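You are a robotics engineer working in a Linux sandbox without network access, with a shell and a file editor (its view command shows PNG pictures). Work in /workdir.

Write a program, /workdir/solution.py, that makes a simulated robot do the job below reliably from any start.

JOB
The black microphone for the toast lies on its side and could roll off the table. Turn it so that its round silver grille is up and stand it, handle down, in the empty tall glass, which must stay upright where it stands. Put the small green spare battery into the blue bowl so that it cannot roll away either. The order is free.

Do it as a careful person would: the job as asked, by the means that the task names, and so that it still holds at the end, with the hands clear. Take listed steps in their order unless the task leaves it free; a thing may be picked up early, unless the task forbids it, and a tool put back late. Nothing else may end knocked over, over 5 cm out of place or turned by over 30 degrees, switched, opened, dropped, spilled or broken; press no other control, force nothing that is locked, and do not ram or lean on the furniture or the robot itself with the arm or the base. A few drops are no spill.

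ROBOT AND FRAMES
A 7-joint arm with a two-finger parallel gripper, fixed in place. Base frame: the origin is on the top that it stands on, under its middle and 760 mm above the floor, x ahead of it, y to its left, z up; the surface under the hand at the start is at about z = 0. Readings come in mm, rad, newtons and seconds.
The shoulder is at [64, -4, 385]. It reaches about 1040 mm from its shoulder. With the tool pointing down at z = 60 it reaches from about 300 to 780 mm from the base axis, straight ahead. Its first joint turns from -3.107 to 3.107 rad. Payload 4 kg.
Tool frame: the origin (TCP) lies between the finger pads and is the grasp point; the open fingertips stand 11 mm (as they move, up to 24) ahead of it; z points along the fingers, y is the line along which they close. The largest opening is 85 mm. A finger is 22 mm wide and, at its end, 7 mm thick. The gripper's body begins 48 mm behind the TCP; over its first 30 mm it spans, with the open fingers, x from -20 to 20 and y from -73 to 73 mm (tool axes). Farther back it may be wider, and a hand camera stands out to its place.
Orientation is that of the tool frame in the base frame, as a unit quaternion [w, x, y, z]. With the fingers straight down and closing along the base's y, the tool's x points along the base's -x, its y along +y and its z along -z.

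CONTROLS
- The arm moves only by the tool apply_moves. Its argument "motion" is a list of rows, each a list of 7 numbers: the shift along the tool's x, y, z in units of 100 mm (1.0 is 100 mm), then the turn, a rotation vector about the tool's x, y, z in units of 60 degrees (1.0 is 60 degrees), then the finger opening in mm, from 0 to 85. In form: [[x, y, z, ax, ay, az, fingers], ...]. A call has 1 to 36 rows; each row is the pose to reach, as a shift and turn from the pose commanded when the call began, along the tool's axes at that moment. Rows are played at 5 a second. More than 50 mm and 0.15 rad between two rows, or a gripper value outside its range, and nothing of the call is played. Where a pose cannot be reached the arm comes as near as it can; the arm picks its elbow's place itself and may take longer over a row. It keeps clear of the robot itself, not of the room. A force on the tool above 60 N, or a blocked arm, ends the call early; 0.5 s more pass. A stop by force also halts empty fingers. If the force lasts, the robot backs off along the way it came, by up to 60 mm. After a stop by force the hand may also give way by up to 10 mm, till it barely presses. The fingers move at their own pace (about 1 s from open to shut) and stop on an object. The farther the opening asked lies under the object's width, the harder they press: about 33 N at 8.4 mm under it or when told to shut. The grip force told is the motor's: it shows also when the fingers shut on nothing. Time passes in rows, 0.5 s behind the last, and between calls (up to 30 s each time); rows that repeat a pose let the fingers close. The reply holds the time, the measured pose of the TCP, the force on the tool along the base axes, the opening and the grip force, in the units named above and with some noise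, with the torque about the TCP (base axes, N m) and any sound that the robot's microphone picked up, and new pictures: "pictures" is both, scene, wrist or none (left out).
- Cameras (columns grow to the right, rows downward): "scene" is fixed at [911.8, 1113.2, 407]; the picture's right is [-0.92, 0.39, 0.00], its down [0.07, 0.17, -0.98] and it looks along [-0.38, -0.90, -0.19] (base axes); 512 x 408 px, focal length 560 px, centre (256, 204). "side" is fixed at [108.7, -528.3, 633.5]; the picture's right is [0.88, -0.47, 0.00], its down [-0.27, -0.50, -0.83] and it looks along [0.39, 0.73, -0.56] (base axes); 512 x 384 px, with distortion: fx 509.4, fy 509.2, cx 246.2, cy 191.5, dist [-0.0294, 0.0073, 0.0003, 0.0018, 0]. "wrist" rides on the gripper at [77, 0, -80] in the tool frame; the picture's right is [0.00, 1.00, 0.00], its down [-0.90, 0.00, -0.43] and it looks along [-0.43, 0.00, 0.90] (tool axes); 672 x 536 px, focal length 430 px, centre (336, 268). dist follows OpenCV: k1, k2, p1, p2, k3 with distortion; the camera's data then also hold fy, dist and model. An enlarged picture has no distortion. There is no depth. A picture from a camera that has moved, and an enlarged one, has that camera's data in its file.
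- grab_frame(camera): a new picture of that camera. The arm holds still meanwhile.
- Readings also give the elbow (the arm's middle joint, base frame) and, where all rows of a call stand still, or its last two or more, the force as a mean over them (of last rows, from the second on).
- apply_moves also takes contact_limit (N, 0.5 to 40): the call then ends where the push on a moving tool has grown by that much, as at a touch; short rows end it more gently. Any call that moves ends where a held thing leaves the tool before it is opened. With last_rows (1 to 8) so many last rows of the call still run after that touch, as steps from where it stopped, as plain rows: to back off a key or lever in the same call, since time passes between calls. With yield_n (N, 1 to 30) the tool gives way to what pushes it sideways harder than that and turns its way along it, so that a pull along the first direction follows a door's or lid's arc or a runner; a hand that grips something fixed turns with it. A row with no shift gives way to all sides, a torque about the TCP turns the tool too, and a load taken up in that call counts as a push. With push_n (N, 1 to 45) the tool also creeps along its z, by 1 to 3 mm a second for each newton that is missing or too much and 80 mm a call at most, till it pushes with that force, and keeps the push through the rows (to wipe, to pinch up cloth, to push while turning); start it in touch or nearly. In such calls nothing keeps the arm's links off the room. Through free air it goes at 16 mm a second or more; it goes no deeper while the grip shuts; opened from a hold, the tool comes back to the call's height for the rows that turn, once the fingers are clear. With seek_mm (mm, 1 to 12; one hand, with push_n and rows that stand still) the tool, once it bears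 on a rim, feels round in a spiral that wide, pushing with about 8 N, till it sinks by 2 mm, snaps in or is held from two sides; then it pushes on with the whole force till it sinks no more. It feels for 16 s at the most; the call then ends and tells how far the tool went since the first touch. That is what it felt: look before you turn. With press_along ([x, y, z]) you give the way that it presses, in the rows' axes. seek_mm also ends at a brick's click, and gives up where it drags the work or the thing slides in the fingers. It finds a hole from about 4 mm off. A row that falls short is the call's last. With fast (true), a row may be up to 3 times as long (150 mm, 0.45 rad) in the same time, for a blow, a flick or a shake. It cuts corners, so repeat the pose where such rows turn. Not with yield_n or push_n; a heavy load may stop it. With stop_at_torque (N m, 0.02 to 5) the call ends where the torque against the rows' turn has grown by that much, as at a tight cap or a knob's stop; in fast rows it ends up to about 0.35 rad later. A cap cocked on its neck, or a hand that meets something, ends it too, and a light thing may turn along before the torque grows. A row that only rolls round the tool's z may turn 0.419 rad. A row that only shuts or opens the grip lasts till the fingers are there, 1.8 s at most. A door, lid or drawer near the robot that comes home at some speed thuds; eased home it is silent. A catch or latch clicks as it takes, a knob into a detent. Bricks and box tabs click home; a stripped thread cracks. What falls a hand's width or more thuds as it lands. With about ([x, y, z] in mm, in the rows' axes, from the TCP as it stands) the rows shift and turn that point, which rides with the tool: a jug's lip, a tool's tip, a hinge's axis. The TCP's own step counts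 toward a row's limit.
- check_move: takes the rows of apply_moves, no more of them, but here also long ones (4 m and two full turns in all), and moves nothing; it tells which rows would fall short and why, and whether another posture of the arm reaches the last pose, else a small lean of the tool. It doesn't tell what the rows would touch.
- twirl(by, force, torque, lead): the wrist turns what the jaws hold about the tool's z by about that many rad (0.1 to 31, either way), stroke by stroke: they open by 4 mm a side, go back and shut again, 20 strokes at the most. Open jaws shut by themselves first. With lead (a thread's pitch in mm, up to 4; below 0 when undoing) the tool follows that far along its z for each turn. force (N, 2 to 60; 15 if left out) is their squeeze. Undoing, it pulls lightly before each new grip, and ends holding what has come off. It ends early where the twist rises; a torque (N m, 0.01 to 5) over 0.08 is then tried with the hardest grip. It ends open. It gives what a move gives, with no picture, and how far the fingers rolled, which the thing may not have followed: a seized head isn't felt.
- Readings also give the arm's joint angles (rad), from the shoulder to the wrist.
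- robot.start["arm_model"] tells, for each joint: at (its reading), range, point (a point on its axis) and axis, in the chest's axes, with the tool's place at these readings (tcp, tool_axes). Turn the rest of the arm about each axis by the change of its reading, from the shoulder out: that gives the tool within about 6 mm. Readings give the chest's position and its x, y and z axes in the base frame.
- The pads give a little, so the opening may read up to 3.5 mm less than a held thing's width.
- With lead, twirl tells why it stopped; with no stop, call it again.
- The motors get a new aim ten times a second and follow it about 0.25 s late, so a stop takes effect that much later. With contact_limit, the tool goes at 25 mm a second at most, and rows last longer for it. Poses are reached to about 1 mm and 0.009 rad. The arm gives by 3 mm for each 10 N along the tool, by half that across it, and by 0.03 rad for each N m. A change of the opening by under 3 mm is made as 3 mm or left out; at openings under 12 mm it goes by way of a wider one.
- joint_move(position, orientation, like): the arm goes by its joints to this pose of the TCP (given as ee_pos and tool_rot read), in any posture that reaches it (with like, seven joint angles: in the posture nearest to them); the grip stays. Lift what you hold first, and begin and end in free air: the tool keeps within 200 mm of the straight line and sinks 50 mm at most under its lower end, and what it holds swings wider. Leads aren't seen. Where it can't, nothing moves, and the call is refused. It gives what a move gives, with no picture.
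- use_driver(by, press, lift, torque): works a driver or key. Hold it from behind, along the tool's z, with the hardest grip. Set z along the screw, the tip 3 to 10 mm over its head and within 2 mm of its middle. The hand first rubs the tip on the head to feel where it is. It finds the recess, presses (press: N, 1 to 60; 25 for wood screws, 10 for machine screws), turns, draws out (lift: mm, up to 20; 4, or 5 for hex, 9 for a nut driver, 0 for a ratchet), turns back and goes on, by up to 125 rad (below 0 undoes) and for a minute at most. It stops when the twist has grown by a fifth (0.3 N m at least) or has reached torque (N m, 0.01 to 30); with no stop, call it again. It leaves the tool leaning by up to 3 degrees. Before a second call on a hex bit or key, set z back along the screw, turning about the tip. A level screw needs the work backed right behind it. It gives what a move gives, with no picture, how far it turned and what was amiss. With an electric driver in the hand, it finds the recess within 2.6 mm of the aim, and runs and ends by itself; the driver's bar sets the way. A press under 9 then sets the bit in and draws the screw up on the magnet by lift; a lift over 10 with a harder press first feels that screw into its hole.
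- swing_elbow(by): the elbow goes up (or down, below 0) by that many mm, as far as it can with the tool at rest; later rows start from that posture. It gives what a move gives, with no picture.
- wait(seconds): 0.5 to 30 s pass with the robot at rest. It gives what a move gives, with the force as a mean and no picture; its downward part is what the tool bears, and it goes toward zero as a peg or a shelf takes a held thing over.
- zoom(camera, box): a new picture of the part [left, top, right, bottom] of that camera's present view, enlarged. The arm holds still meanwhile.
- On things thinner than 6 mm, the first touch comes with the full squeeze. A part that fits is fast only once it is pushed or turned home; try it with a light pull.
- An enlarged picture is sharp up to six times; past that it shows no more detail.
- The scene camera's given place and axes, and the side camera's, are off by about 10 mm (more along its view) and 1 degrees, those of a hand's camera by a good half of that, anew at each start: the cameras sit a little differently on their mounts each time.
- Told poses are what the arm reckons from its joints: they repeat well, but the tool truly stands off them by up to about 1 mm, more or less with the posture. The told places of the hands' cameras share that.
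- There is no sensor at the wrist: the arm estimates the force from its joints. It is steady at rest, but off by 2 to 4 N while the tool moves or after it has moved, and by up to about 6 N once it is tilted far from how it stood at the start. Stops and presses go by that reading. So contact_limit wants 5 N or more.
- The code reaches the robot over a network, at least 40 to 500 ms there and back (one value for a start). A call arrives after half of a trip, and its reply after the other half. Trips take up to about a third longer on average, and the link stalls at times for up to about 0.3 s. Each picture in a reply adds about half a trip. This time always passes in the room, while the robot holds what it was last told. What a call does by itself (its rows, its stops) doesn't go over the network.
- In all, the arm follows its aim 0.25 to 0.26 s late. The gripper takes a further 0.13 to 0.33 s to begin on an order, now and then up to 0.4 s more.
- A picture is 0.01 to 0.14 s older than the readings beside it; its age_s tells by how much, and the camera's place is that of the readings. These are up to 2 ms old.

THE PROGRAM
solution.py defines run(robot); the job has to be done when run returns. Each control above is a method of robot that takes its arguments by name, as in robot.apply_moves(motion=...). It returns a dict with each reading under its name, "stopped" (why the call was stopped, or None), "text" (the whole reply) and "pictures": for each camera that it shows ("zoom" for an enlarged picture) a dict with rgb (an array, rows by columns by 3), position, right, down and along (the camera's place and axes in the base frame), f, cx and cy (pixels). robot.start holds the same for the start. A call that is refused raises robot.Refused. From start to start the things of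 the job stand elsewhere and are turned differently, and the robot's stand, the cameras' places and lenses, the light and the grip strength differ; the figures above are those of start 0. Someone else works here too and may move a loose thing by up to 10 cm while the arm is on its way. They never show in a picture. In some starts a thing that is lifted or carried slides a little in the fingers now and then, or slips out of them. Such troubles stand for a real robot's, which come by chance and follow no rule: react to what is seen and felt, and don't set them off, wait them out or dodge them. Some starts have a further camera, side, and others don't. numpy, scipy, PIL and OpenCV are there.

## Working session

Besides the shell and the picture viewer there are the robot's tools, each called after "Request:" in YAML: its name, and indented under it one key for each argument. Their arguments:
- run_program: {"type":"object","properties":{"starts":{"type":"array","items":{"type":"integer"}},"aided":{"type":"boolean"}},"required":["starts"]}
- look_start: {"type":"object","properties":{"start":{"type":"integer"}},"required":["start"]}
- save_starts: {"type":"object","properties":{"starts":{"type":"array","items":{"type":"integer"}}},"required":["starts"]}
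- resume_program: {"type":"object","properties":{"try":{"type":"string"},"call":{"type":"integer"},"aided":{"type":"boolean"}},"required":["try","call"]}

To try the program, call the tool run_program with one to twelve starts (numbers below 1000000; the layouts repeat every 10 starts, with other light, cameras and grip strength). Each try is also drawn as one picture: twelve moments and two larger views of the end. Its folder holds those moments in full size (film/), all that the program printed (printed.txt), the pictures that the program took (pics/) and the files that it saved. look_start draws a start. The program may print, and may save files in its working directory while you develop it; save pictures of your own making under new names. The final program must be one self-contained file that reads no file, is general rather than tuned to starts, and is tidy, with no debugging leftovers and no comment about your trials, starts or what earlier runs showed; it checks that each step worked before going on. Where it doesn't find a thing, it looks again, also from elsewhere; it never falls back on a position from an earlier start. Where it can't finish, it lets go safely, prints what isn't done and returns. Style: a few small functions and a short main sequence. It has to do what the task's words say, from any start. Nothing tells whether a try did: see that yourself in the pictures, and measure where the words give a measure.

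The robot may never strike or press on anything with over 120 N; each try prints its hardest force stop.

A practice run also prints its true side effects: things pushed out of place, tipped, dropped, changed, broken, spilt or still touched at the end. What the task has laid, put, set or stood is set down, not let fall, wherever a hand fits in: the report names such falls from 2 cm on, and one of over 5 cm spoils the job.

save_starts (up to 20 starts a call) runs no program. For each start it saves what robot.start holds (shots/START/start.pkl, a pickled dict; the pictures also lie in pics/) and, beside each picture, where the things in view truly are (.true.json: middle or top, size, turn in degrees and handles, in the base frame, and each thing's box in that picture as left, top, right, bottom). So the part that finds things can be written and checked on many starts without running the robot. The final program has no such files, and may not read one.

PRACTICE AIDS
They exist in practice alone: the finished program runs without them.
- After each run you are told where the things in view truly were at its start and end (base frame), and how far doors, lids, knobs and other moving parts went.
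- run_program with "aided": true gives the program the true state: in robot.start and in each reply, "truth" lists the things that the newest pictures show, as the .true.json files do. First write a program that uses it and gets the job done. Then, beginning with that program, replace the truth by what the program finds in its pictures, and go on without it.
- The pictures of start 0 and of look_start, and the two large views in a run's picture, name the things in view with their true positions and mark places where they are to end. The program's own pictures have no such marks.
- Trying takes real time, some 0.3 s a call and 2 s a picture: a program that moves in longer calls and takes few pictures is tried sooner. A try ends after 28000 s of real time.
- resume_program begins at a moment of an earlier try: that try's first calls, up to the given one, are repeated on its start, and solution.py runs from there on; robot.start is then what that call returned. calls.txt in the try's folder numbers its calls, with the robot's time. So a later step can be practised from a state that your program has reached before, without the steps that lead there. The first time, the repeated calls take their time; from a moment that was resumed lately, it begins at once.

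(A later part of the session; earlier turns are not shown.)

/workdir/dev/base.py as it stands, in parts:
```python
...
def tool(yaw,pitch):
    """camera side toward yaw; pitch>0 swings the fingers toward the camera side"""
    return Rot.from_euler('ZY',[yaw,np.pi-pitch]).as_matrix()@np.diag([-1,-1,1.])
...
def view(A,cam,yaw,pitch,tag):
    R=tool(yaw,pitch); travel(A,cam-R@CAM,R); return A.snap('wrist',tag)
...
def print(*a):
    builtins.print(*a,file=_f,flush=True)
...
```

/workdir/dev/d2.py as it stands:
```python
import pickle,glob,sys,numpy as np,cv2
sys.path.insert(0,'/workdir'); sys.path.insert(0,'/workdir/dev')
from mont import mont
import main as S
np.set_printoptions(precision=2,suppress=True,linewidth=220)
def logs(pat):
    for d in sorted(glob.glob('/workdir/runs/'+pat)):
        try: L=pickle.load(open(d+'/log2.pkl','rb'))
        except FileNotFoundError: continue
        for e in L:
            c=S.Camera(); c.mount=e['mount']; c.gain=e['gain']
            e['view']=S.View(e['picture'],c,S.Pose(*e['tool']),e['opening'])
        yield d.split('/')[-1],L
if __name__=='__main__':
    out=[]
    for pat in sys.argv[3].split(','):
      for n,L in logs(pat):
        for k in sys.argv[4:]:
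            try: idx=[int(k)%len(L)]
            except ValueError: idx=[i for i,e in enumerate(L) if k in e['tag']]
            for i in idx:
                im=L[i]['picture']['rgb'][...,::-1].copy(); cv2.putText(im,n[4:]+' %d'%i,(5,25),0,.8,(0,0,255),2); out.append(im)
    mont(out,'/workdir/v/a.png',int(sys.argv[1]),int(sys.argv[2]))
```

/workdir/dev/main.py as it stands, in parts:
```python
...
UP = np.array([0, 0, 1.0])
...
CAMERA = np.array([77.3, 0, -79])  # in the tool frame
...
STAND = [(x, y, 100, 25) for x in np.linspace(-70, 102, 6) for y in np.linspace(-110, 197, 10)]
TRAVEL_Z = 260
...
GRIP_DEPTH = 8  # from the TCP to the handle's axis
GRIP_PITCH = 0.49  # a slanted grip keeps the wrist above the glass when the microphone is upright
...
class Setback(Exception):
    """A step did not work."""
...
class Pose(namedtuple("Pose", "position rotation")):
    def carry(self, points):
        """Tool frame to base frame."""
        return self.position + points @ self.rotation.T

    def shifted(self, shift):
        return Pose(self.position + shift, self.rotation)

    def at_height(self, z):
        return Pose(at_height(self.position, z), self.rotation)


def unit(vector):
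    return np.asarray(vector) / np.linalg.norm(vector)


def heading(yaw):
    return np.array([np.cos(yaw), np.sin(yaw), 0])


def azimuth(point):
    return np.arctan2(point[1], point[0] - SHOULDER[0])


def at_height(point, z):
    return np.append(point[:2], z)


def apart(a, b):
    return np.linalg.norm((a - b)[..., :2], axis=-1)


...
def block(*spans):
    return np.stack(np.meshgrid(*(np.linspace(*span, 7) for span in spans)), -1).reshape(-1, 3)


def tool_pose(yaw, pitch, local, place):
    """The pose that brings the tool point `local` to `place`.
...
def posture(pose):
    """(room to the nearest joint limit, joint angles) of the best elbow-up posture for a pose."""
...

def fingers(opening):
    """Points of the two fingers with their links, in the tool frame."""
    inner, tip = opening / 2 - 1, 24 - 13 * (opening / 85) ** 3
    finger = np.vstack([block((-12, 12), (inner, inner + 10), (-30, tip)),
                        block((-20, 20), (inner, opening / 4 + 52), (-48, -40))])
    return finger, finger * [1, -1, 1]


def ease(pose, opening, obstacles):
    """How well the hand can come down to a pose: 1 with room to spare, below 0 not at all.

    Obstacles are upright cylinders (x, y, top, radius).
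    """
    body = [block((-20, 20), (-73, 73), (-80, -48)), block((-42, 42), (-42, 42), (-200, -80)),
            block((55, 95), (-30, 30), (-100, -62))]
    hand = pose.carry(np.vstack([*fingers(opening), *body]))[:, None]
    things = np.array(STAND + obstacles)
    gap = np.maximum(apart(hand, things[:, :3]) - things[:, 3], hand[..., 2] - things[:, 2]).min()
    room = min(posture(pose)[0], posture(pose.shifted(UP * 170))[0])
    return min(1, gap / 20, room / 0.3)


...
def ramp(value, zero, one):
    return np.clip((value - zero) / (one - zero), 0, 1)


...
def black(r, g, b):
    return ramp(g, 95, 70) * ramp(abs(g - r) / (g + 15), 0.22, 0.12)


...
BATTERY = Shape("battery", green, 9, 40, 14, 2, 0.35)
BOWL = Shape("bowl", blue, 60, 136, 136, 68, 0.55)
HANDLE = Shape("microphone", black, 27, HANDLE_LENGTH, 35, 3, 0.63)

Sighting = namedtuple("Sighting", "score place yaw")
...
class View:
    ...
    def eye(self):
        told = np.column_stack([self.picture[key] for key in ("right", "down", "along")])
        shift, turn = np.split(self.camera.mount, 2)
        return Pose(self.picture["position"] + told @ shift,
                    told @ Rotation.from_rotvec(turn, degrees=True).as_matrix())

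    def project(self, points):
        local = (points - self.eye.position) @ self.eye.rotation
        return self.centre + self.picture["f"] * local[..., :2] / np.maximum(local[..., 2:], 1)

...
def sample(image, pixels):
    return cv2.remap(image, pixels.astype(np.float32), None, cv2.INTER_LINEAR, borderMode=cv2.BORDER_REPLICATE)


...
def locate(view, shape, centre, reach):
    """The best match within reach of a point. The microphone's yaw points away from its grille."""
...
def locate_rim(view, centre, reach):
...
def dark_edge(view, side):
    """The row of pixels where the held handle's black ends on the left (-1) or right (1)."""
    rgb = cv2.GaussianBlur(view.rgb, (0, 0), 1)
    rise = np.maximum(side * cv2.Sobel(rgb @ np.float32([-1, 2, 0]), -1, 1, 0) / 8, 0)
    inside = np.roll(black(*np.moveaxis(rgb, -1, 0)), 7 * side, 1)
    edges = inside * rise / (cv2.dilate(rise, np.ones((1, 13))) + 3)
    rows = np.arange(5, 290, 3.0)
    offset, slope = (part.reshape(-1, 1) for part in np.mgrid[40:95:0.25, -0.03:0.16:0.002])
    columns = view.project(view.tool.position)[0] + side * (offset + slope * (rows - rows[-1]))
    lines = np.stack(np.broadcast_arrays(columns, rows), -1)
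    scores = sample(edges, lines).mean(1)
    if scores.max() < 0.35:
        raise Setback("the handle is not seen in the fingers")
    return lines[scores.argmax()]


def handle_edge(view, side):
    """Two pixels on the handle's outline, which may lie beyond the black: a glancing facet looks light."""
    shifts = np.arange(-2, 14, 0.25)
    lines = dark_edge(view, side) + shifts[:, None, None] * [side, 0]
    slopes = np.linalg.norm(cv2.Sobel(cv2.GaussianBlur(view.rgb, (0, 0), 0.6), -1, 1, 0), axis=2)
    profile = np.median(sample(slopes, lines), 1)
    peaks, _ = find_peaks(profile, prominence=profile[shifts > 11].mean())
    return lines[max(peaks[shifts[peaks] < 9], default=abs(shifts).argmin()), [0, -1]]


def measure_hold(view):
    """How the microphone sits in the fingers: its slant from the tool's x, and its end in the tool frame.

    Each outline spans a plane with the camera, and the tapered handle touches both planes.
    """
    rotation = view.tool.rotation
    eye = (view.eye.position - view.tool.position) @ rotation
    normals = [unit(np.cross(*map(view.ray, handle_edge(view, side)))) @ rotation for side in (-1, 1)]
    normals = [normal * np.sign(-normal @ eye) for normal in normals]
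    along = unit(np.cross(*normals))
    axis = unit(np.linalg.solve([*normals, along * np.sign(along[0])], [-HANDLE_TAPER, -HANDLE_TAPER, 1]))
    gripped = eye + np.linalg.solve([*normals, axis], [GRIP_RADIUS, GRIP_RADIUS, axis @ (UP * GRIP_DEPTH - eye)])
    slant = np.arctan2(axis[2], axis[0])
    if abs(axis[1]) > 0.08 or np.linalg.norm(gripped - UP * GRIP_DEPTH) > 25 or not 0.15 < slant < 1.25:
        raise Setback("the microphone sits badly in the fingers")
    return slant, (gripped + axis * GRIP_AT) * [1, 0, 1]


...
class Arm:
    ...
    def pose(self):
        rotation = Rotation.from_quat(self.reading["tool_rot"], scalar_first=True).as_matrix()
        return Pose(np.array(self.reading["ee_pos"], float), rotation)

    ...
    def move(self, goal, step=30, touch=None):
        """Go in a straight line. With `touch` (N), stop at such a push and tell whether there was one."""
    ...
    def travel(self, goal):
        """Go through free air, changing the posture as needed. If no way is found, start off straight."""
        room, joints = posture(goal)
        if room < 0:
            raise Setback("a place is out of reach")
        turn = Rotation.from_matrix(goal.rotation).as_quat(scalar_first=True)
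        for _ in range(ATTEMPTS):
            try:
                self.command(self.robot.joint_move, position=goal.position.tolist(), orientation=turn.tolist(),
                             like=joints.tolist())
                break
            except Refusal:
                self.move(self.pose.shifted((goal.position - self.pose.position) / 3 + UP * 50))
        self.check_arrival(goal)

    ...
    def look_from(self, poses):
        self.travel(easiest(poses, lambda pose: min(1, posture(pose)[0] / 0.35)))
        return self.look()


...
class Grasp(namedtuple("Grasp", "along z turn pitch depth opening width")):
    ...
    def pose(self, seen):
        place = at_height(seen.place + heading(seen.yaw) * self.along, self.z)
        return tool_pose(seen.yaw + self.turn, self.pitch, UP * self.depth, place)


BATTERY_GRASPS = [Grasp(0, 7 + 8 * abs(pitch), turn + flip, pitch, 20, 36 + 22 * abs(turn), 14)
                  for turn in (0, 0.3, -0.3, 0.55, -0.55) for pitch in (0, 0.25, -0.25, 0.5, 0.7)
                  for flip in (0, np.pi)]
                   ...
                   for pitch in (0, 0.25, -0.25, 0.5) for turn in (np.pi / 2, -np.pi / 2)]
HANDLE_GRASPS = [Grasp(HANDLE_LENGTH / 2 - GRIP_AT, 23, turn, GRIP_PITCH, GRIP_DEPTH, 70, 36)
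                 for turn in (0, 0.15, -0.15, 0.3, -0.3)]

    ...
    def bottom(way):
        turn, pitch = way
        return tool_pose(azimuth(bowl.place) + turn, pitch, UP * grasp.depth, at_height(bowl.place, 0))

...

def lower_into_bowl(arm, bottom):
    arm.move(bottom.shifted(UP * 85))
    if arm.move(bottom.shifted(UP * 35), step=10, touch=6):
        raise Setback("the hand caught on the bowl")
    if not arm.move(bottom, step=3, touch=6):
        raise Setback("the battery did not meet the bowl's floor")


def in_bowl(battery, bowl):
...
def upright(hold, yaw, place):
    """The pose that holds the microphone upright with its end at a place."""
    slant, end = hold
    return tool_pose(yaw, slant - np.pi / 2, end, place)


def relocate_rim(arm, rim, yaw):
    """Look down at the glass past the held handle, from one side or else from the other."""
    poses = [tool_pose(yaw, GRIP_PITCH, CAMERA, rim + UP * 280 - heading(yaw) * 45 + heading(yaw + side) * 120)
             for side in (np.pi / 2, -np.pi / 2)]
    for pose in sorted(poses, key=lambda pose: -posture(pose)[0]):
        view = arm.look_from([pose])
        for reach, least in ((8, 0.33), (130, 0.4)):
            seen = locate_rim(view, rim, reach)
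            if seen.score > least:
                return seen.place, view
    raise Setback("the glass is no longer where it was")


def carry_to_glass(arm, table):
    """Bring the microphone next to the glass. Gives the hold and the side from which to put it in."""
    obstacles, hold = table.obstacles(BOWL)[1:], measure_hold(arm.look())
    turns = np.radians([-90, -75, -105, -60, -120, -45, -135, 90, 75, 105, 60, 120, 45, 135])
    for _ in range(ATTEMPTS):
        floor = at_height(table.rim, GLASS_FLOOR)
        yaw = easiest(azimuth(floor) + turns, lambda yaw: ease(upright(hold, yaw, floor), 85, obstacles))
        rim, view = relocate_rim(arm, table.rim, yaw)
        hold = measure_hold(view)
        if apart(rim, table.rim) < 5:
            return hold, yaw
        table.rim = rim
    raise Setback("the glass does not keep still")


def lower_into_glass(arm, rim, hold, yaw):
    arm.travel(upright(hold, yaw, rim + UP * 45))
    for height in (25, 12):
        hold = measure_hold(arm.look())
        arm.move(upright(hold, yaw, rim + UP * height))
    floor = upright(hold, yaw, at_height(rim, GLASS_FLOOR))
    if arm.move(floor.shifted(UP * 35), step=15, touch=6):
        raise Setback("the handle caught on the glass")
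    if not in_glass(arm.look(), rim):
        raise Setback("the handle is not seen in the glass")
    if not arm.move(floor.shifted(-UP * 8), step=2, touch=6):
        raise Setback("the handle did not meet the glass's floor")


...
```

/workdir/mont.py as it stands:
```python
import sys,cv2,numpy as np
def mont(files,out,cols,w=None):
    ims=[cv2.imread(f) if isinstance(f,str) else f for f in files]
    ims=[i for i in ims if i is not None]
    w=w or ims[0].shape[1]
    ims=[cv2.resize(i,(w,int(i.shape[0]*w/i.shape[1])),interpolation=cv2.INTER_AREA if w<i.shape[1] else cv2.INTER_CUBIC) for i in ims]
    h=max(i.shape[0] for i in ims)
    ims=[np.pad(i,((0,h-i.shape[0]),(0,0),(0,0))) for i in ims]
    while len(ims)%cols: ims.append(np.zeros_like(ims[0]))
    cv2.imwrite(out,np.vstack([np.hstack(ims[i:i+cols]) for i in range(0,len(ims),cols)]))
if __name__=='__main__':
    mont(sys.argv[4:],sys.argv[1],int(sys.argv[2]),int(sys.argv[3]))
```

View /workdir/v/a.png

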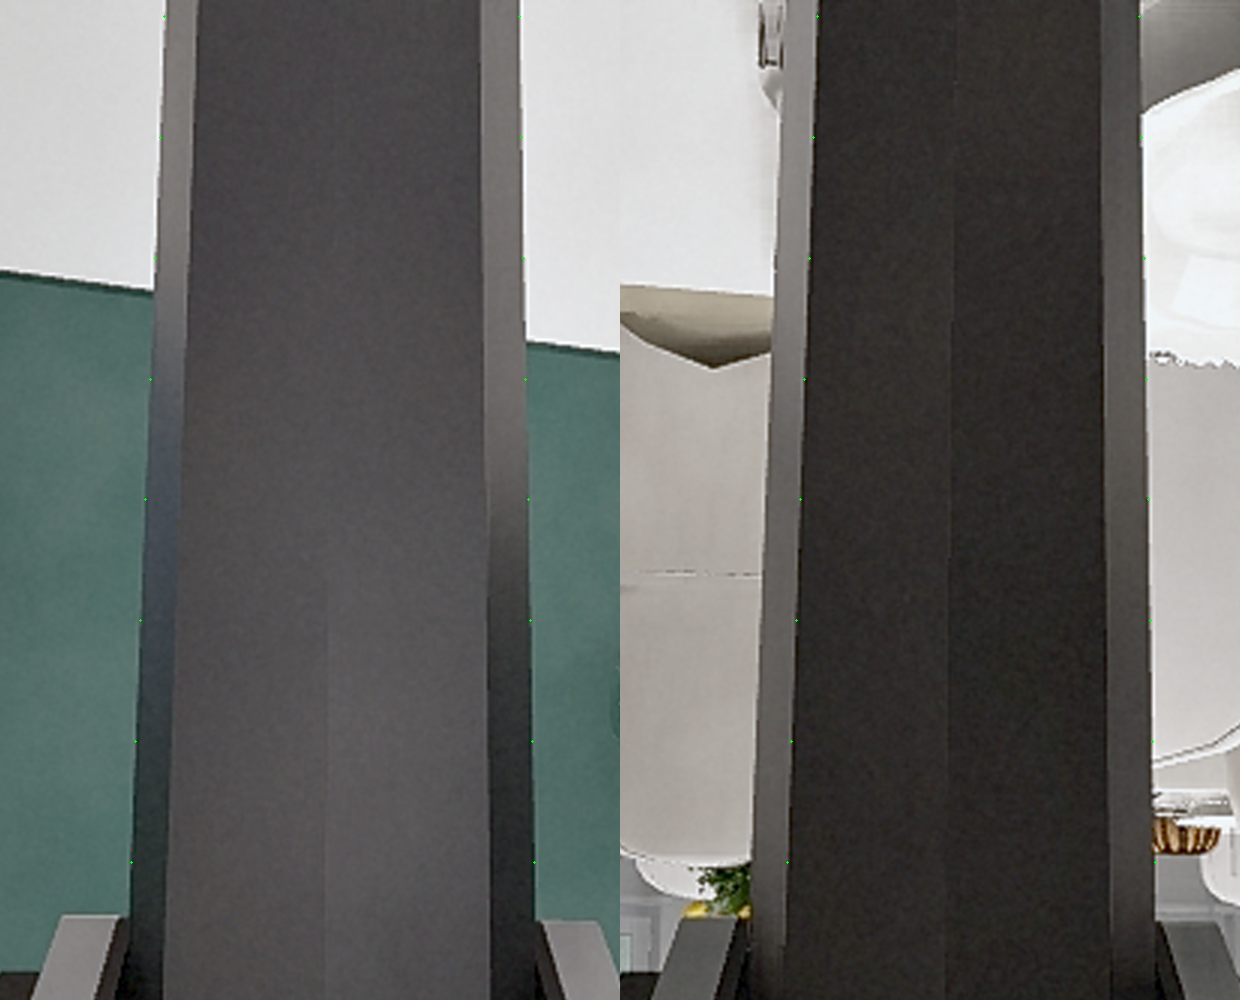

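```bash
cd /workdir/dev && cat > t29.py <<'E'
from d2 import *
from main import *
data=[]
shifts=np.arange(-3, 26, 0.25)
for n,L in logs('0[01]*_*'):
    if n.startswith('010_start43'): continue
    for i,e in enumerate(L):
        if any(k in e['tag'] for k in('carry_to_glass','lower_into_glass')) and 30<e['opening']<40 and e['tool'][0][2]>250:
            v=e['view']; c=(np.array(e['T']['microphone']['centre'])-v.tool.position)@v.tool.rotation
            if np.linalg.norm(c)>70: continue
            P={}
            for side in(-1,1):
                lines = dark_edge(v, side) + shifts[:, None, None] * [side, 0]
                slopes = np.linalg.norm(cv2.Sobel(cv2.GaussianBlur(v.rgb, (0, 0), 0.6), -1, 1, 0), axis=2)
                P[side]=(lines,sample(slopes, lines))
            data.append((n+' %d'%i,v,c,P))
print(len(data))
def test(name,f):
    D=[]
    for n,v,c,P in data:
        S.handle_edge=lambda view,side:P[side][0][f(P[side][1]),[0,-1]]
        try: sl,end=S.measure_hold(v); D.append((c-end)@[-np.sin(sl),0,np.cos(sl)])
        except S.Setback: D.append(99)
    D=np.array(D); print(name,'%.2f %.2f %.1f %.1f'%(D.mean(),D.std(),D.min(),D.max()),[(data[i][0],round(D[i],1)) for i in np.flatnonzero(abs(D)>4)][:5])
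for q in (50,35,25):
  for pr in (1,1.5,2,3):
    def f(M):
        p=np.percentile(M,q,axis=1)
        return max(find_peaks(p,prominence=pr*np.median(p))[0],default=12)
    test('q %s prom %s'%(q,pr),f)
E
python3 t29.py
```

```text
110
q 50 prom 1 0.66 2.10 -3.2 11.5 [('008_start24 27', np.float64(11.5)), ('008_start26 17', np.float64(10.5)), ('008_start30 18', np.float64(5.0)), ('009_start44 14', np.float64(4.4)), ('009_start44 16', np.float64(4.1))]
q 50 prom 1.5 0.41 1.62 -3.2 5.0 [('008_start30 18', np.float64(5.0)), ('009_start44 14', np.float64(4.4)), ('009_start44 16', np.float64(4.1)), ('009_start44 17', np.float64(4.1))]
q 50 prom 2 0.37 1.56 -3.2 4.4 [('009_start44 14', np.float64(4.4)), ('009_start44 16', np.float64(4.1)), ('009_start44 17', np.float64(4.1))]
q 50 prom 3 0.37 1.56 -3.2 4.4 [('009_start44 14', np.float64(4.4)), ('009_start44 16', np.float64(4.1)), ('009_start44 17', np.float64(4.1))]
q 35 prom 1 0.51 1.80 -3.2 10.5 [('008_start26 17', np.float64(10.5)), ('009_start44 14', np.float64(4.2)), ('009_start44 16', np.float64(4.5)), ('009_start44 17', np.float64(4.7))]
q 35 prom 1.5 0.36 1.54 -3.2 4.7 [('009_start44 14', np.float64(4.2)), ('009_start44 16', np.float64(4.5)), ('009_start44 17', np.float64(4.7))]
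q 35 prom 2 0.36 1.54 -3.2 4.7 [('009_start44 14', np.float64(4.2)), ('009_start44 16', np.float64(4.5)), ('009_start44 17', np.float64(4.7))]
q 35 prom 3 0.35 1.55 -3.2 4.7 [('009_start44 14', np.float64(4.2)), ('009_start44 16', np.float64(4.5)), ('009_start44 17', np.float64(4.7))]
q 25 prom 1 0.53 1.52 -3.2 4.7 [('009_start44 14', np.float64(4.6)), ('009_start44 16', np.float64(4.1)), ('009_start44 17', np.float64(4.7))]
q 25 prom 1.5 0.48 1.49 -3.2 4.7 [('009_start44 14', np.float64(4.6)), ('009_start44 16', np.float64(4.1)), ('009_start44 17', np.float64(4.7))]
q 25 prom 2 0.46 1.51 -3.2 4.7 [('009_start44 14', np.float64(4.6)), ('009_start44 16', np.float64(4.1)), ('009_start44 17', np.float64(4.7))]
q 25 prom 3 0.40 1.62 -5.1 4.7 [('008_start31 18', np.float64(-5.1)), ('009_start44 14', np.float64(4.6)), ('009_start44 16', np.float64(4.1)), ('009_start44 17', np.float64(4.7))]
```

```bash
cd /workdir && python3 - <<'E'
s=open('dev/main.py').read()
def rep(a,b):
    global s
    assert s.count(a)==1,(s.count(a),a)
    s=s.replace(a,b)
rep("np.arange(-2, 14, 0.25)","np.arange(-3, 26, 0.25)")
rep("""    profile = np.median(sample(slopes, lines), 1)
    peaks, _ = find_peaks(profile, prominence=profile[shifts > 11].mean())
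    return lines[max(peaks[shifts[peaks] < 9], default=abs(shifts).argmin()), [0, -1]]
""","""    profile = np.percentile(sample(slopes, lines), 35, axis=1)
    peaks, _ = find_peaks(profile, prominence=2.5 * np.median(profile))
    return lines[max(peaks, default=abs(shifts).argmin()), [0, -1]]
""")
rep("block((-20, 20), (inner, opening / 4 + 52), (-48, -40))","block((-14, 14), (inner, inner + 33), (-48, tip - 42))")
rep('''def lower_into_bowl(arm, bottom):
    arm.move(bottom.shifted(UP * 85))
    if arm.move(bottom.shifted(UP * 35), step=10, touch=6):
        raise Setback("the hand caught on the bowl")
    if not arm.move(bottom, step=3, touch=6):
''','''def lower_into_bowl(arm, bottom):
    arm.move(bottom.shifted(UP * 85))
    if arm.move(bottom.shifted(UP * 35), step=10, touch=6):
        raise Setback("the hand caught on the bowl")
    if arm.opening > 30:  # any deeper, fingers this far apart would jam in the bowl as they open
        arm.move(bottom.shifted(UP * 25), step=3, touch=6)
    elif not arm.move(bottom, step=3, touch=6):
''')
rep("floor.shifted(-UP * 8)","floor.shifted(-UP * 20)")
open('dev/main.py','w').write(s)
E
cd dev; cat > t31.py <<'E'
from d2 import *
from main import *
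def sc(view,side):
    rgb = cv2.GaussianBlur(view.rgb, (0, 0), 1)
    rise = np.maximum(side * cv2.Sobel(rgb @ np.float32([-1, 2, 0]), -1, 1, 0) / 8, 0)
    inside = np.roll(black(*np.moveaxis(rgb, -1, 0)), 7 * side, 1)
    edges = inside * rise / (cv2.dilate(rise, np.ones((1, 13))) + 3)
    rows = np.arange(5, 290, 3.0)
    offset, slope = (part.reshape(-1, 1) for part in np.mgrid[40:95:0.25, -0.03:0.16:0.002])
    columns = view.project(view.tool.position)[0] + side * (offset + slope * (rows - rows[-1]))
    lines = np.stack(np.broadcast_arrays(columns, rows), -1)
    return sample(edges, lines).mean(1).max()
R=[];M={}
for n,L in logs('0[01]*_*'):
    if n.startswith('010_start43'): continue
    for i,e in enumerate(L):
        if any(k in e['tag'] for k in('carry_to_glass','lower_into_glass')) and 30<e['opening']<40 and e['tool'][0][2]>250:
            R.append((round(float(min(sc(e['view'],-1),sc(e['view'],1))),2),n,i))
        if 'approach' in e['tag']:
            sh=BATTERY if 'stow' in e['tag'] or e['opening']<60 else HANDLE
print(sorted(R)[:10])
for _,L in logs('009_start42'):
    out=[]
    for i in (0,8,10,12):
        v=L[i]['view']; im=v.picture['rgb'][...,::-1].copy()
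        for f in fingers(v.opening): cv2.polylines(im,[cv2.convexHull(v.project(v.tool.carry(f)).astype(np.int32))],True,(0,0,255))
        out.append(im)
    mont(out,'/workdir/v/a.png',4,400)
E
python3 t31.py; cd ..; for k in battery bowl microphone; do echo $k; grep -h -A1 "look .*\(approach\|carry_to_bowl\|lower_into_bowl\|stow_battery<<\)" runs/00[789]*/dbg.txt | grep "locate $k" | awk '{print $4}' | sort -n | head -8 | tr '\n' ' '; echo; done
```

```text
[(0.01, '010_start40', 25), (0.45, '009_start45', 16), (0.49, '009_start45', 17), (0.54, '009_start41', 16), (0.57, '009_start41', 17), (0.63, '008_start23', 17), (0.65, '008_start23', 18), (0.65, '009_start44', 16), (0.67, '009_start44', 17), (0.68, '009_start47', 16)]
battery
0.54 0.70 0.72 0.73 0.73 0.75 0.75 0.76 
bowl
0.80 0.81 0.86 0.87 0.91 0.92 0.93 0.93 
microphone
0.82 0.82 0.82 0.83 0.83 0.83 0.83 0.83 
```

View /workdir/v/a.png

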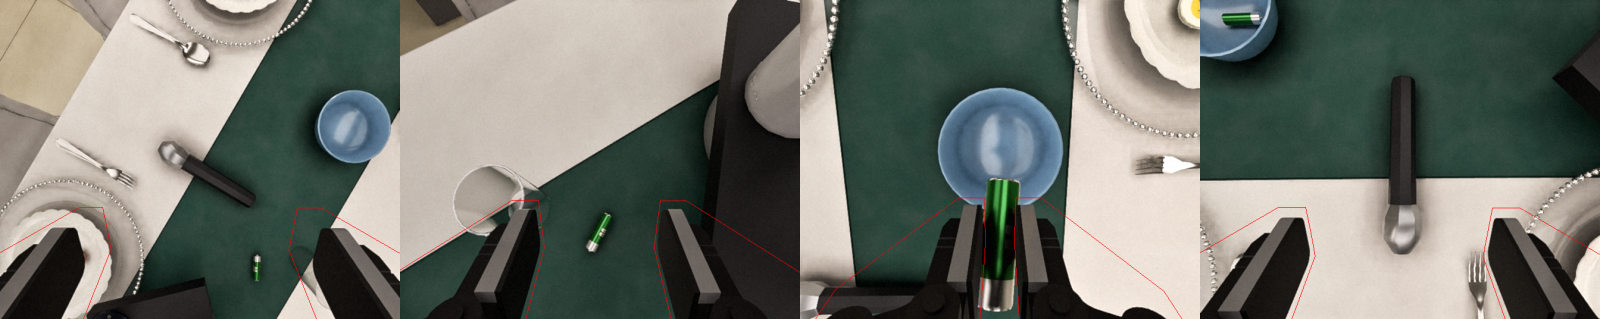

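```bash
cd /workdir/dev && python3 d2.py 4 400 '009_start4[154],009_start47' 16
```

```text
(no output)
```

View /workdir/v/a.png

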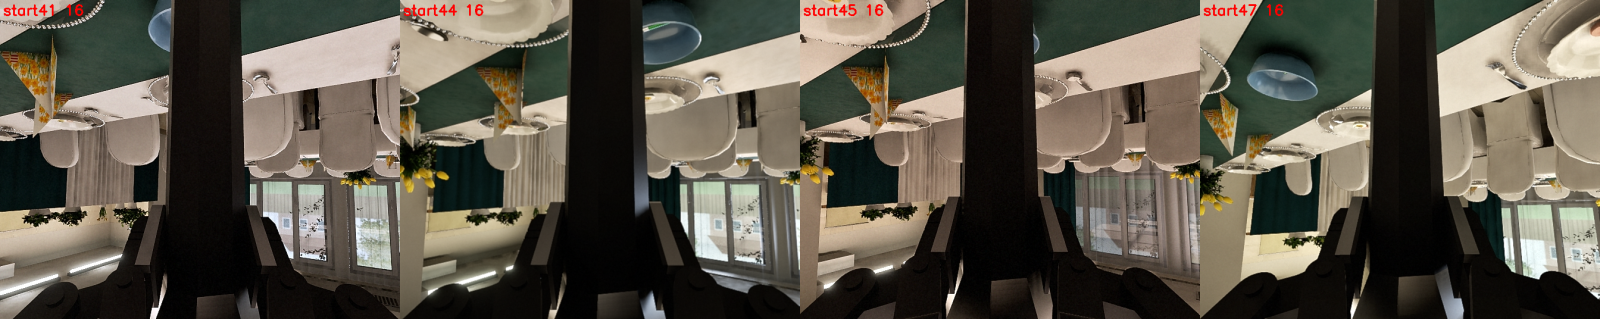

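```bash
cd /workdir/dev && cat > t32.py <<'E'
from d2 import *
from main import *
for n,L in logs('009_start4[15]'):
    v=L[16]['view']
    for side in(-1,1):
        l=dark_edge(v,side)
        print(n,side)
        for d in(-12,-7,-3,0,3,7):
            c=sample(cv2.GaussianBlur(v.rgb,(0,0),1),(l+[side*d,0])[None])[0]
            print('  ',d,c[5::18].round().astype(int).tolist(),'%.2f'%black(*c.T).mean())
E
python3 t32.py
```

```text
009_start41 -1
   -12 [[21, 17, 14], [19, 15, 13], [16, 11, 9], [16, 14, 12], [15, 10, 9]] 0.76
   -7 [[33, 28, 21], [22, 19, 15], [23, 19, 16], [29, 23, 20], [27, 23, 19]] 0.92
   -3 [[99, 96, 86], [59, 62, 57], [71, 68, 60], [86, 79, 71], [56, 50, 43]] 0.81
   0 [[112, 124, 133], [84, 102, 115], [127, 124, 117], [183, 184, 181], [95, 87, 79]] 0.24
   3 [[114, 139, 164], [94, 121, 148], [194, 200, 203], [224, 228, 231], [108, 100, 89]] 0.04
   7 [[109, 134, 160], [95, 122, 149], [160, 163, 162], [223, 227, 230], [93, 86, 75]] 0.08
009_start41 1
   -12 [[19, 19, 16], [21, 20, 17], [32, 29, 26], [32, 28, 25], [28, 26, 22]] 1.00
   -7 [[18, 19, 17], [22, 22, 19], [33, 30, 28], [32, 27, 25], [27, 23, 21]] 0.99
   -3 [[16, 18, 15], [19, 21, 18], [35, 31, 27], [32, 28, 26], [28, 24, 19]] 0.99
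   0 [[28, 38, 33], [35, 48, 43], [116, 111, 106], [95, 89, 84], [97, 91, 87]] 0.22
   3 [[42, 63, 54], [47, 70, 61], [189, 184, 178], [157, 150, 143], [179, 174, 167]] 0.00
   7 [[45, 66, 58], [45, 69, 61], [182, 175, 169], [154, 147, 138], [175, 168, 162]] 0.03
009_start45 -1
   -12 [[14, 9, 6], [12, 9, 7], [15, 11, 10], [15, 12, 11], [14, 9, 11]] 0.72
   -7 [[14, 8, 6], [12, 10, 7], [12, 8, 8], [13, 9, 7], [13, 11, 9]] 0.66
   -3 [[16, 11, 8], [10, 7, 5], [13, 9, 7], [14, 10, 7], [11, 9, 6]] 0.61
   0 [[83, 78, 73], [60, 57, 52], [36, 35, 31], [55, 51, 44], [41, 37, 33]] 0.97
   3 [[126, 124, 120], [98, 101, 95], [61, 67, 60], [104, 96, 88], [64, 58, 51]] 0.52
   7 [[27, 39, 32], [47, 70, 61], [48, 70, 64], [232, 233, 237], [155, 147, 142]] 0.06
009_start45 1
   -12 [[20, 23, 20], [21, 21, 17], [30, 27, 23], [28, 23, 21], [22, 18, 14]] 0.97
   -7 [[23, 22, 19], [23, 21, 18], [32, 29, 28], [30, 26, 22], [24, 21, 19]] 0.97
   -3 [[20, 22, 20], [23, 22, 20], [33, 31, 26], [31, 26, 23], [27, 24, 19]] 0.95
   0 [[20, 26, 22], [45, 58, 70], [128, 129, 129], [127, 127, 126], [98, 92, 89]] 0.41
   3 [[20, 33, 28], [82, 110, 138], [160, 156, 150], [198, 198, 196], [167, 161, 156]] 0.00
   7 [[23, 36, 29], [108, 137, 167], [164, 163, 160], [152, 145, 137], [167, 160, 156]] 0.01
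```

```bash
cd /workdir && python3 - <<'E'
s=open('dev/main.py').read()
def rep(a,b):
    global s
    assert s.count(a)==1,(s.count(a),a)
    s=s.replace(a,b)
rep("ramp(abs(g - r) / (g + 15), 0.22, 0.12)","ramp(np.maximum(g - r, (r - g) / 2) / (g + 15), 0.22, 0.12)")
rep("if scores.max() < 0.35:","if scores.max() < 0.3:")
open('dev/main.py','w').write(s)
E
cd dev; python3 t31.py; cat > t33.py <<'E'
from d2 import *
from main import *
for n,L in logs('00[789]_*'):
    o=[]
    for sh,name in((HANDLE,'microphone'),(BATTERY,'aa battery'),(BOWL,'small bowl')):
        t=np.array(L[4]['T'][name]['centre']); T=[];F=[]
        for e in L[:5]:
            v=e['view']; v.camera=[x for x in L if 'approach' in x['tag']][0]['view'].camera
            s=locate(v,sh,v.eye.position,450); (T if apart(s.place,t)<50 else F).append(s.score)
        o.append('%s T %s F %.2f'%(name[:5],np.array(sorted(T)[::-1][:2]),max(F,default=0)))
    print(n,' | '.join(o),flush=True)
E
python3 t33.py
```

```text
[(0.01, '010_start40', 25), (0.63, '008_start23', 17), (0.65, '008_start23', 18), (0.65, '009_start44', 16), (0.67, '009_start44', 17), (0.68, '009_start47', 16), (0.69, '008_start35', 17), (0.69, '008_start35', 18), (0.7, '008_start24', 25), (0.7, '009_start47', 17)]
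007_start0 micro T [0.87 0.86] F 0.55 | aa ba T [0.79 0.78] F 0.13 | small T [0.9 0.7] F 0.14
007_start1 micro T [0.88 0.81] F 0.49 | aa ba T [0.76 0.73] F 0.13 | small T [0.88 0.72] F 0.15
008_start22 micro T [0.84 0.72] F 0.58 | aa ba T [0.83 0.83] F 0.13 | small T [0.91 0.89] F 0.12
008_start23 micro T [0.82 0.8 ] F 0.51 | aa ba T [0.82 0.77] F 0.13 | small T [0.84 0.76] F 0.11
008_start24 micro T [0.88 0.8 ] F 0.62 | aa ba T [0.67 0.63] F 0.13 | small T [0.91 0.77] F 0.12
008_start25 micro T [0.86 0.84] F 0.56 | aa ba T [0.78 0.76] F 0.13 | small T [0.91 0.81] F 0.12
008_start26 micro T [0.87 0.42] F 0.48 | aa ba T [0.69 0.68] F 0.13 | small T [0.94 0.92] F 0.12
008_start27 micro T [0.82 0.79] F 0.49 | aa ba T [0.81 0.73] F 0.13 | small T [0.82 0.81] F 0.12
008_start28 micro T [0.81 0.78] F 0.52 | aa ba T [0.82 0.7 ] F 0.13 | small T [0.87 0.82] F 0.12
008_start29 micro T [0.84 0.75] F 0.55 | aa ba T [0.79 0.76] F 0.13 | small T [0.86 0.79] F 0.13
008_start30 micro T [0.86 0.86] F 0.57 | aa ba T [0.74 0.74] F 0.13 | small T [0.87 0.72] F 0.14
008_start31 micro T [0.87 0.78] F 0.57 | aa ba T [0.71 0.67] F 0.13 | small T [0.82 0.73] F 0.17
008_start34 micro T [0.87 0.8 ] F 0.59 | aa ba T [0.63 0.56] F 0.13 | small T [0.79 0.69] F 0.13
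008_start35 micro T [0.88 0.83] F 0.55 | aa ba T [0.81 0.81] F 0.13 | small T [0.93 0.76] F 0.15
009_start32 micro T [0.87 0.6 ] F 0.48 | aa ba T [0.82 0.81] F 0.13 | small T [0.91 0.86] F 0.12
009_start41 micro T [0.88 0.84] F 0.56 | aa ba T [0.83 0.76] F 0.13 | small T [0.94 0.74] F 0.12
009_start42 micro T [0.85 0.77] F 0.59 | aa ba T [0.82 0.8 ] F 0.13 | small T [0.87 0.85] F 0.11
009_start44 micro T [0.86 0.83] F 0.55 | aa ba T [0.66 0.61] F 0.21 | small T [0.89 0.74] F 0.12
009_start45 micro T [0.87 0.84] F 0.59 | aa ba T [0.78 0.76] F 0.13 | small T [0.94 0.73] F 0.12
009_start47 micro T [0.87 0.51] F 0.48 | aa ba T [0.77 0.67] F 0.13 | small T [0.92 0.92] F 0.12
```

```bash
cd /workdir/dev && sed -i 's/35, 3, 0.63)/35, 3, 0.66)/' main.py && cat > t34.py <<'E'
from main import *
np.set_printoptions(precision=2,suppress=True,linewidth=220)
rng=np.random.default_rng(0)
def free(p,r): return min(apart(np.array(STAND)[:,:3],p))>25+r
print('battery near glass')
n=0;bad=[];end=0;E=[]
while n<150:
    b=heading(rng.uniform(-1.6,1.3))*rng.uniform(250,700); g=b+heading(rng.uniform(0,7))*rng.uniform(60,110); yaw=rng.uniform(0,np.pi)
    if not(free(b,50) and free(g,60)): continue
    n+=1
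    seen=Sighting(1,at_height(b,9),yaw); ob=[(g[0],g[1],134.5,31.4)]
    r=np.array([ease(x.pose(seen),x.opening,ob) for x in BATTERY_GRASPS]); k=np.argmax(r*np.linspace(1,.8,len(r)))
    E.append(r[k]); end+=k>=50
    if r.max()<0.25: print('  ',b[:2],'d %.0f rel %.0f'%(apart(b,g),np.degrees(np.arctan2(*(g-b)[1::-1])-yaw)%180),'%.2f'%r.max(),k)
print('end grasps',end,'of',n,np.percentile(E,[5,25,50]))
print('glass')
hold=(np.radians(30.7),np.array([125.2,0,83.2]))
turns = np.radians([-90, -75, -105, -60, -120, -45, -135, 90, 75, 105, 60, 120, 45, 135])
for az in np.radians([-110,-90,-60,-30,0,30,60,80]):
    o=[]
    for rad in (200,240,280,350,450,550,650,720,780):
        g=heading(az)*rad
        if not free(g,45): o.append('   -   '); continue
        floor=at_height(g,11); rim=at_height(g,134.5)
        r=np.array([ease(upright(hold,y,floor),85,[]) for y in azimuth(floor)+turns]); k=np.argmax(r*np.linspace(1,.8,len(r))); yaw=azimuth(floor)+turns[k]
        rl=[posture(tool_pose(yaw, GRIP_PITCH, CAMERA, rim + UP * 280 - heading(yaw) * 45 + heading(yaw + side) * 120))[0] for side in (np.pi / 2, -np.pi / 2)]
        lk=min(max(posture(tool_pose(azimuth(rim) + side * turn, pitch, CAMERA + d * unit([-0.26, -0.3 * side, 0.97]), rim))[0] for pitch in (0.26, 0, 0.5, -0.18) for turn in (1.4, 1.0, 0.5)) for side,d in((0,320),(1,240),(-1,240)))
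        o.append('%.1f/%d/%.1f/%.1f'%(r[k],k,max(rl),lk))
    print(round(np.degrees(az)),' | '.join(o))
print('mic')
bad=0
for i in range(200):
    m=heading(rng.uniform(-1.4,1.3))*rng.uniform(330,650); yaw=rng.uniform(0,2*np.pi)
    if not free(m,110): continue
    seen=Sighting(1,at_height(m,27),yaw)
    r=max(min(ease(x.pose(seen),x.opening,[]),posture(x.pose(seen).at_height(260))[0]/.3) for x in HANDLE_GRASPS)
    if r<.15: print('  ',m[:2],'rel yaw %.0f'%((np.degrees(yaw-azimuth(m))+180)%360-180),'%.2f'%r)
E
time python3 t34.py
```

```text
battery near glass
   [360.11  90.87] d 61 rel 50 0.13 14
   [181.06 174.16] d 62 rel 33 -0.58 30
   [319.32 116.12] d 78 rel 179 0.22 1
   [ 575.24 -394.85] d 69 rel 148 -0.01 15
   [151.73 267.26] d 64 rel 53 -0.04 29
   [210.1  200.42] d 99 rel 151 0.12 10
end grasps 16 of 150 [0.28 0.85 1.  ]
glass
-110 1.0/3/0.5/0.4 | 1.0/0/0.5/0.5 | 1.0/0/0.5/0.5 | 1.0/0/0.5/0.5 | 1.0/0/0.5/0.5 | 1.0/0/0.5/0.5 | 1.0/2/0.3/0.5 | 1.0/2/-1.0/0.5 | 1.0/4/-1.0/0.5
-90 1.0/1/0.5/0.4 | 1.0/0/0.5/0.5 | 1.0/0/0.5/0.5 | 1.0/0/0.5/0.5 | 1.0/0/0.5/0.5 | 1.0/0/0.5/0.5 | 1.0/2/0.4/0.5 | 1.0/2/0.0/0.5 | 1.0/4/-1.0/0.5
-60    -    | 1.0/0/0.5/0.4 | 1.0/0/0.5/0.5 | 1.0/0/0.5/0.5 | 1.0/0/0.5/0.5 | 1.0/0/0.5/0.5 | 1.0/2/0.4/0.5 | 1.0/2/0.2/0.5 | 1.0/4/-1.0/0.5
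-30 1.0/1/0.4/0.3 | 1.0/0/0.5/0.4 | 1.0/0/0.5/0.4 | 1.0/0/0.5/0.5 | 1.0/0/0.5/0.5 | 1.0/0/0.5/0.5 | 1.0/0/0.5/0.5 | 1.0/2/0.3/0.5 | 1.0/2/-1.0/0.5
0 1.0/1/0.4/0.3 | 1.0/1/0.5/0.3 | 1.0/0/0.5/0.4 | 1.0/0/0.5/0.5 | 1.0/0/0.5/0.5 | 1.0/0/0.5/0.5 | 1.0/0/0.5/0.5 | 1.0/2/0.3/0.5 | 1.0/2/0.0/0.5
30 1.0/1/0.4/0.3 | 1.0/0/0.5/0.4 | 1.0/0/0.5/0.4 | 1.0/0/0.5/0.5 | 1.0/0/0.5/0.5 | 1.0/0/0.5/0.5 | 1.0/0/0.5/0.5 | 1.0/2/0.3/0.5 | 1.0/2/-1.0/0.5
60    -    |    -    |    -    | 1.0/0/0.5/0.5 | 1.0/0/0.5/0.5 | 1.0/0/0.5/0.5 | 1.0/2/0.4/0.5 | 1.0/2/0.2/0.5 | 1.0/4/-1.0/0.5
80    -    |    -    | 1.0/0/0.5/0.5 | 1.0/0/0.5/0.5 | 1.0/0/0.5/0.5 | 1.0/0/0.5/0.5 | 1.0/2/0.4/0.5 | 1.0/2/0.1/0.5 | 1.0/4/-1.0/0.5
mic
   [ 580.09 -182.58] rel yaw 177 -3.33
   [  90.74 -524.49] rel yaw -165 -3.33
   [334.63 512.85] rel yaw 136 -3.33
   [541.91 256.56] rel yaw 180 -3.33
   [ 549.79 -238.81] rel yaw -152 -3.33
   [ 166.85 -371.75] rel yaw 3 -0.40
   [ 136.86 -337.17] rel yaw 25 -0.12
   [ 311.07 -122.08] rel yaw -36 -0.20
   [ 226.16 -580.87] rel yaw 128 -3.33
   [262.3  210.72] rel yaw 39 -0.01
   [ 311.23 -249.59] rel yaw -10 -0.55
   [ 526.93 -273.94] rel yaw -166 -3.33
   [ 205.66 -358.11] rel yaw 21 0.09
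   [367.39  84.06] rel yaw 4 -1.05
   [323.45 225.53] rel yaw -10 -0.61
   [ 279.7  -521.46] rel yaw -168 -3.33
   [576.88 291.41] rel yaw -137 -3.33
   [  96.88 -359.83] rel yaw 24 -0.03
   [341.58 297.36] rel yaw -8 -0.07
   [183.96 331.44] rel yaw 24 -0.08
   [ 350.09 -279.68] rel yaw -11 -0.06
   [ 107.63 -605.3 ] rel yaw -154 -3.33
   [ 308.92 -149.05] rel yaw 25 -0.55
   [ 296.14 -154.98] rel yaw 9 -1.22
   [118.41 335.66] rel yaw -29 -0.82
   [  78.27 -366.01] rel yaw 18 -0.19
   [ 289.25 -238.45] rel yaw 35 0.13
   [552.3  279.34] rel yaw -176 -3.33
real	1m45.719s
user	1m26.136s
sys	0m19.567s
```

```bash
cd /workdir && python3 - <<'E'
s=open('dev/main.py').read()
def rep(a,b):
    global s
    assert s.count(a)==1,(s.count(a),a)
    s=s.replace(a,b)
rep("""23, turn, GRIP_PITCH, GRIP_DEPTH, 70, 36)
                 for turn in (0, 0.15, -0.15, 0.3, -0.3)]""","""23, turn, pitch, GRIP_DEPTH, 70, 36)
                 for pitch in (GRIP_PITCH, 0.3, 0.65, 0.1) for turn in (0, 0.15, -0.15, 0.3, -0.3)]""")
a=s.index("def relocate_rim"); b=s.index("def carry_to_glass")
s=s[:a]+'''def relocate_rim(arm, rim, yaw):
    """Look down at the glass past the held handle, from one side or else from another."""
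    for way in (yaw, azimuth(rim)):
        behind = rim + UP * 280 - heading(way) * 45
        poses = [tool_pose(way, GRIP_PITCH, CAMERA, behind + heading(way + np.pi / 2) * side) for side in (120, -120)]
        for pose in sorted((pose for pose in poses if room(pose) > 0.1), key=room, reverse=True):
            view = arm.look_from([pose])
            for reach, least in ((8, 0.35), (130, 0.4)):
                seen = locate_rim(view, rim, reach)
                if seen.score > least:
                    return seen.place, view
    raise Setback("the glass is no longer where it was")


'''+s[b:]
rep('''def fingers(opening):''','''def room(pose):
    return posture(pose)[0]


def fingers(opening):''')
rep("""    room = min(posture(pose)[0], posture(pose.shifted(UP * 170))[0])
    return min(1, gap / 20, room / 0.3)
""","""    return min(1, gap / 20, room(pose) / 0.3, room(pose.at_height(max(TRAVEL_Z, pose.position[2] + 170))) / 0.3)
""")
rep("""        room, joints = posture(goal)
        if room < 0:
""","""        margin, joints = posture(goal)
        if margin < 0:
""")
rep("min(1, posture(pose)[0] / 0.35)","min(1, room(pose) / 0.35)")
rep("not 0.15 < slant < 1.25","not 0 < slant < 1.25")
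open('dev/main.py','w').write(s)
E
cd dev; cat > t35.py <<'E'
from main import *
np.set_printoptions(precision=2,suppress=True,linewidth=220)
rng=np.random.default_rng(0)
def free(p,r): return min(apart(np.array(STAND)[:,:3],p))>25+r
n=0
for i in range(200):
    m=heading(rng.uniform(-1.4,1.3))*rng.uniform(330,650); yaw=rng.uniform(0,2*np.pi)
    if not free(m,110): continue
    n+=1
    seen=Sighting(1,at_height(m,27),yaw)
    r=max(ease(x.pose(seen),x.opening,[]) for x in HANDLE_GRASPS)
    if r<.15: print('  ',m[:2],'rel yaw %.0f'%((np.degrees(yaw-azimuth(m))+180)%360-180),'%.2f'%r)
print(n)
turns = np.radians([-90, -75, -105, -60, -120, -45, -135, 90, 75, 105, 60, 120, 45, 135])
for sl in (.1,.35,.54,.7,.9):
    hold=(sl,np.array([146*np.cos(sl),0,8+146*np.sin(sl)])); o=[]
    for rad in (240,280,350,450,550,650,720,780):
        floor=at_height(heading(-.7)*rad,11); rim=at_height(floor,134.5)
        r=np.array([ease(upright(hold,y,floor),85,[]) for y in azimuth(floor)+turns]); k=np.argmax(r*np.linspace(1,.8,len(r)))
        way=azimuth(rim);behind = rim + UP * 280 - heading(way) * 45
        o.append('%.1f/%d/%.1f'%(r[k],k,room(tool_pose(way, GRIP_PITCH, CAMERA, behind + heading(way + np.pi / 2) * 120))))
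    print(sl,*o)
E
python3 t35.py
```

```text
   [358.43   4.76] rel yaw -7 -0.35
   [385.78  64.6 ] rel yaw -20 0.10
   [ 373.55 -127.44] rel yaw -0 0.04
199
0.1 1.0/0/-0.0 1.0/0/-0.0 1.0/0/0.0 1.0/0/0.2 1.0/2/0.4 1.0/2/0.5 1.0/2/0.5 1.0/4/0.5
0.35 1.0/0/-0.0 1.0/0/-0.0 1.0/0/0.0 1.0/0/0.2 1.0/0/0.4 1.0/2/0.5 1.0/2/0.5 1.0/2/0.5
0.54 1.0/0/-0.0 1.0/0/-0.0 1.0/0/0.0 1.0/0/0.2 1.0/0/0.4 1.0/0/0.5 1.0/2/0.5 1.0/2/0.5
0.7 1.0/1/-0.0 1.0/0/-0.0 1.0/0/0.0 1.0/0/0.2 1.0/0/0.4 1.0/0/0.5 1.0/2/0.5 1.0/2/0.5
0.9 1.0/3/-0.0 1.0/1/-0.0 1.0/0/0.0 1.0/0/0.2 1.0/0/0.4 1.0/0/0.5 1.0/2/0.5 1.0/4/0.5
```

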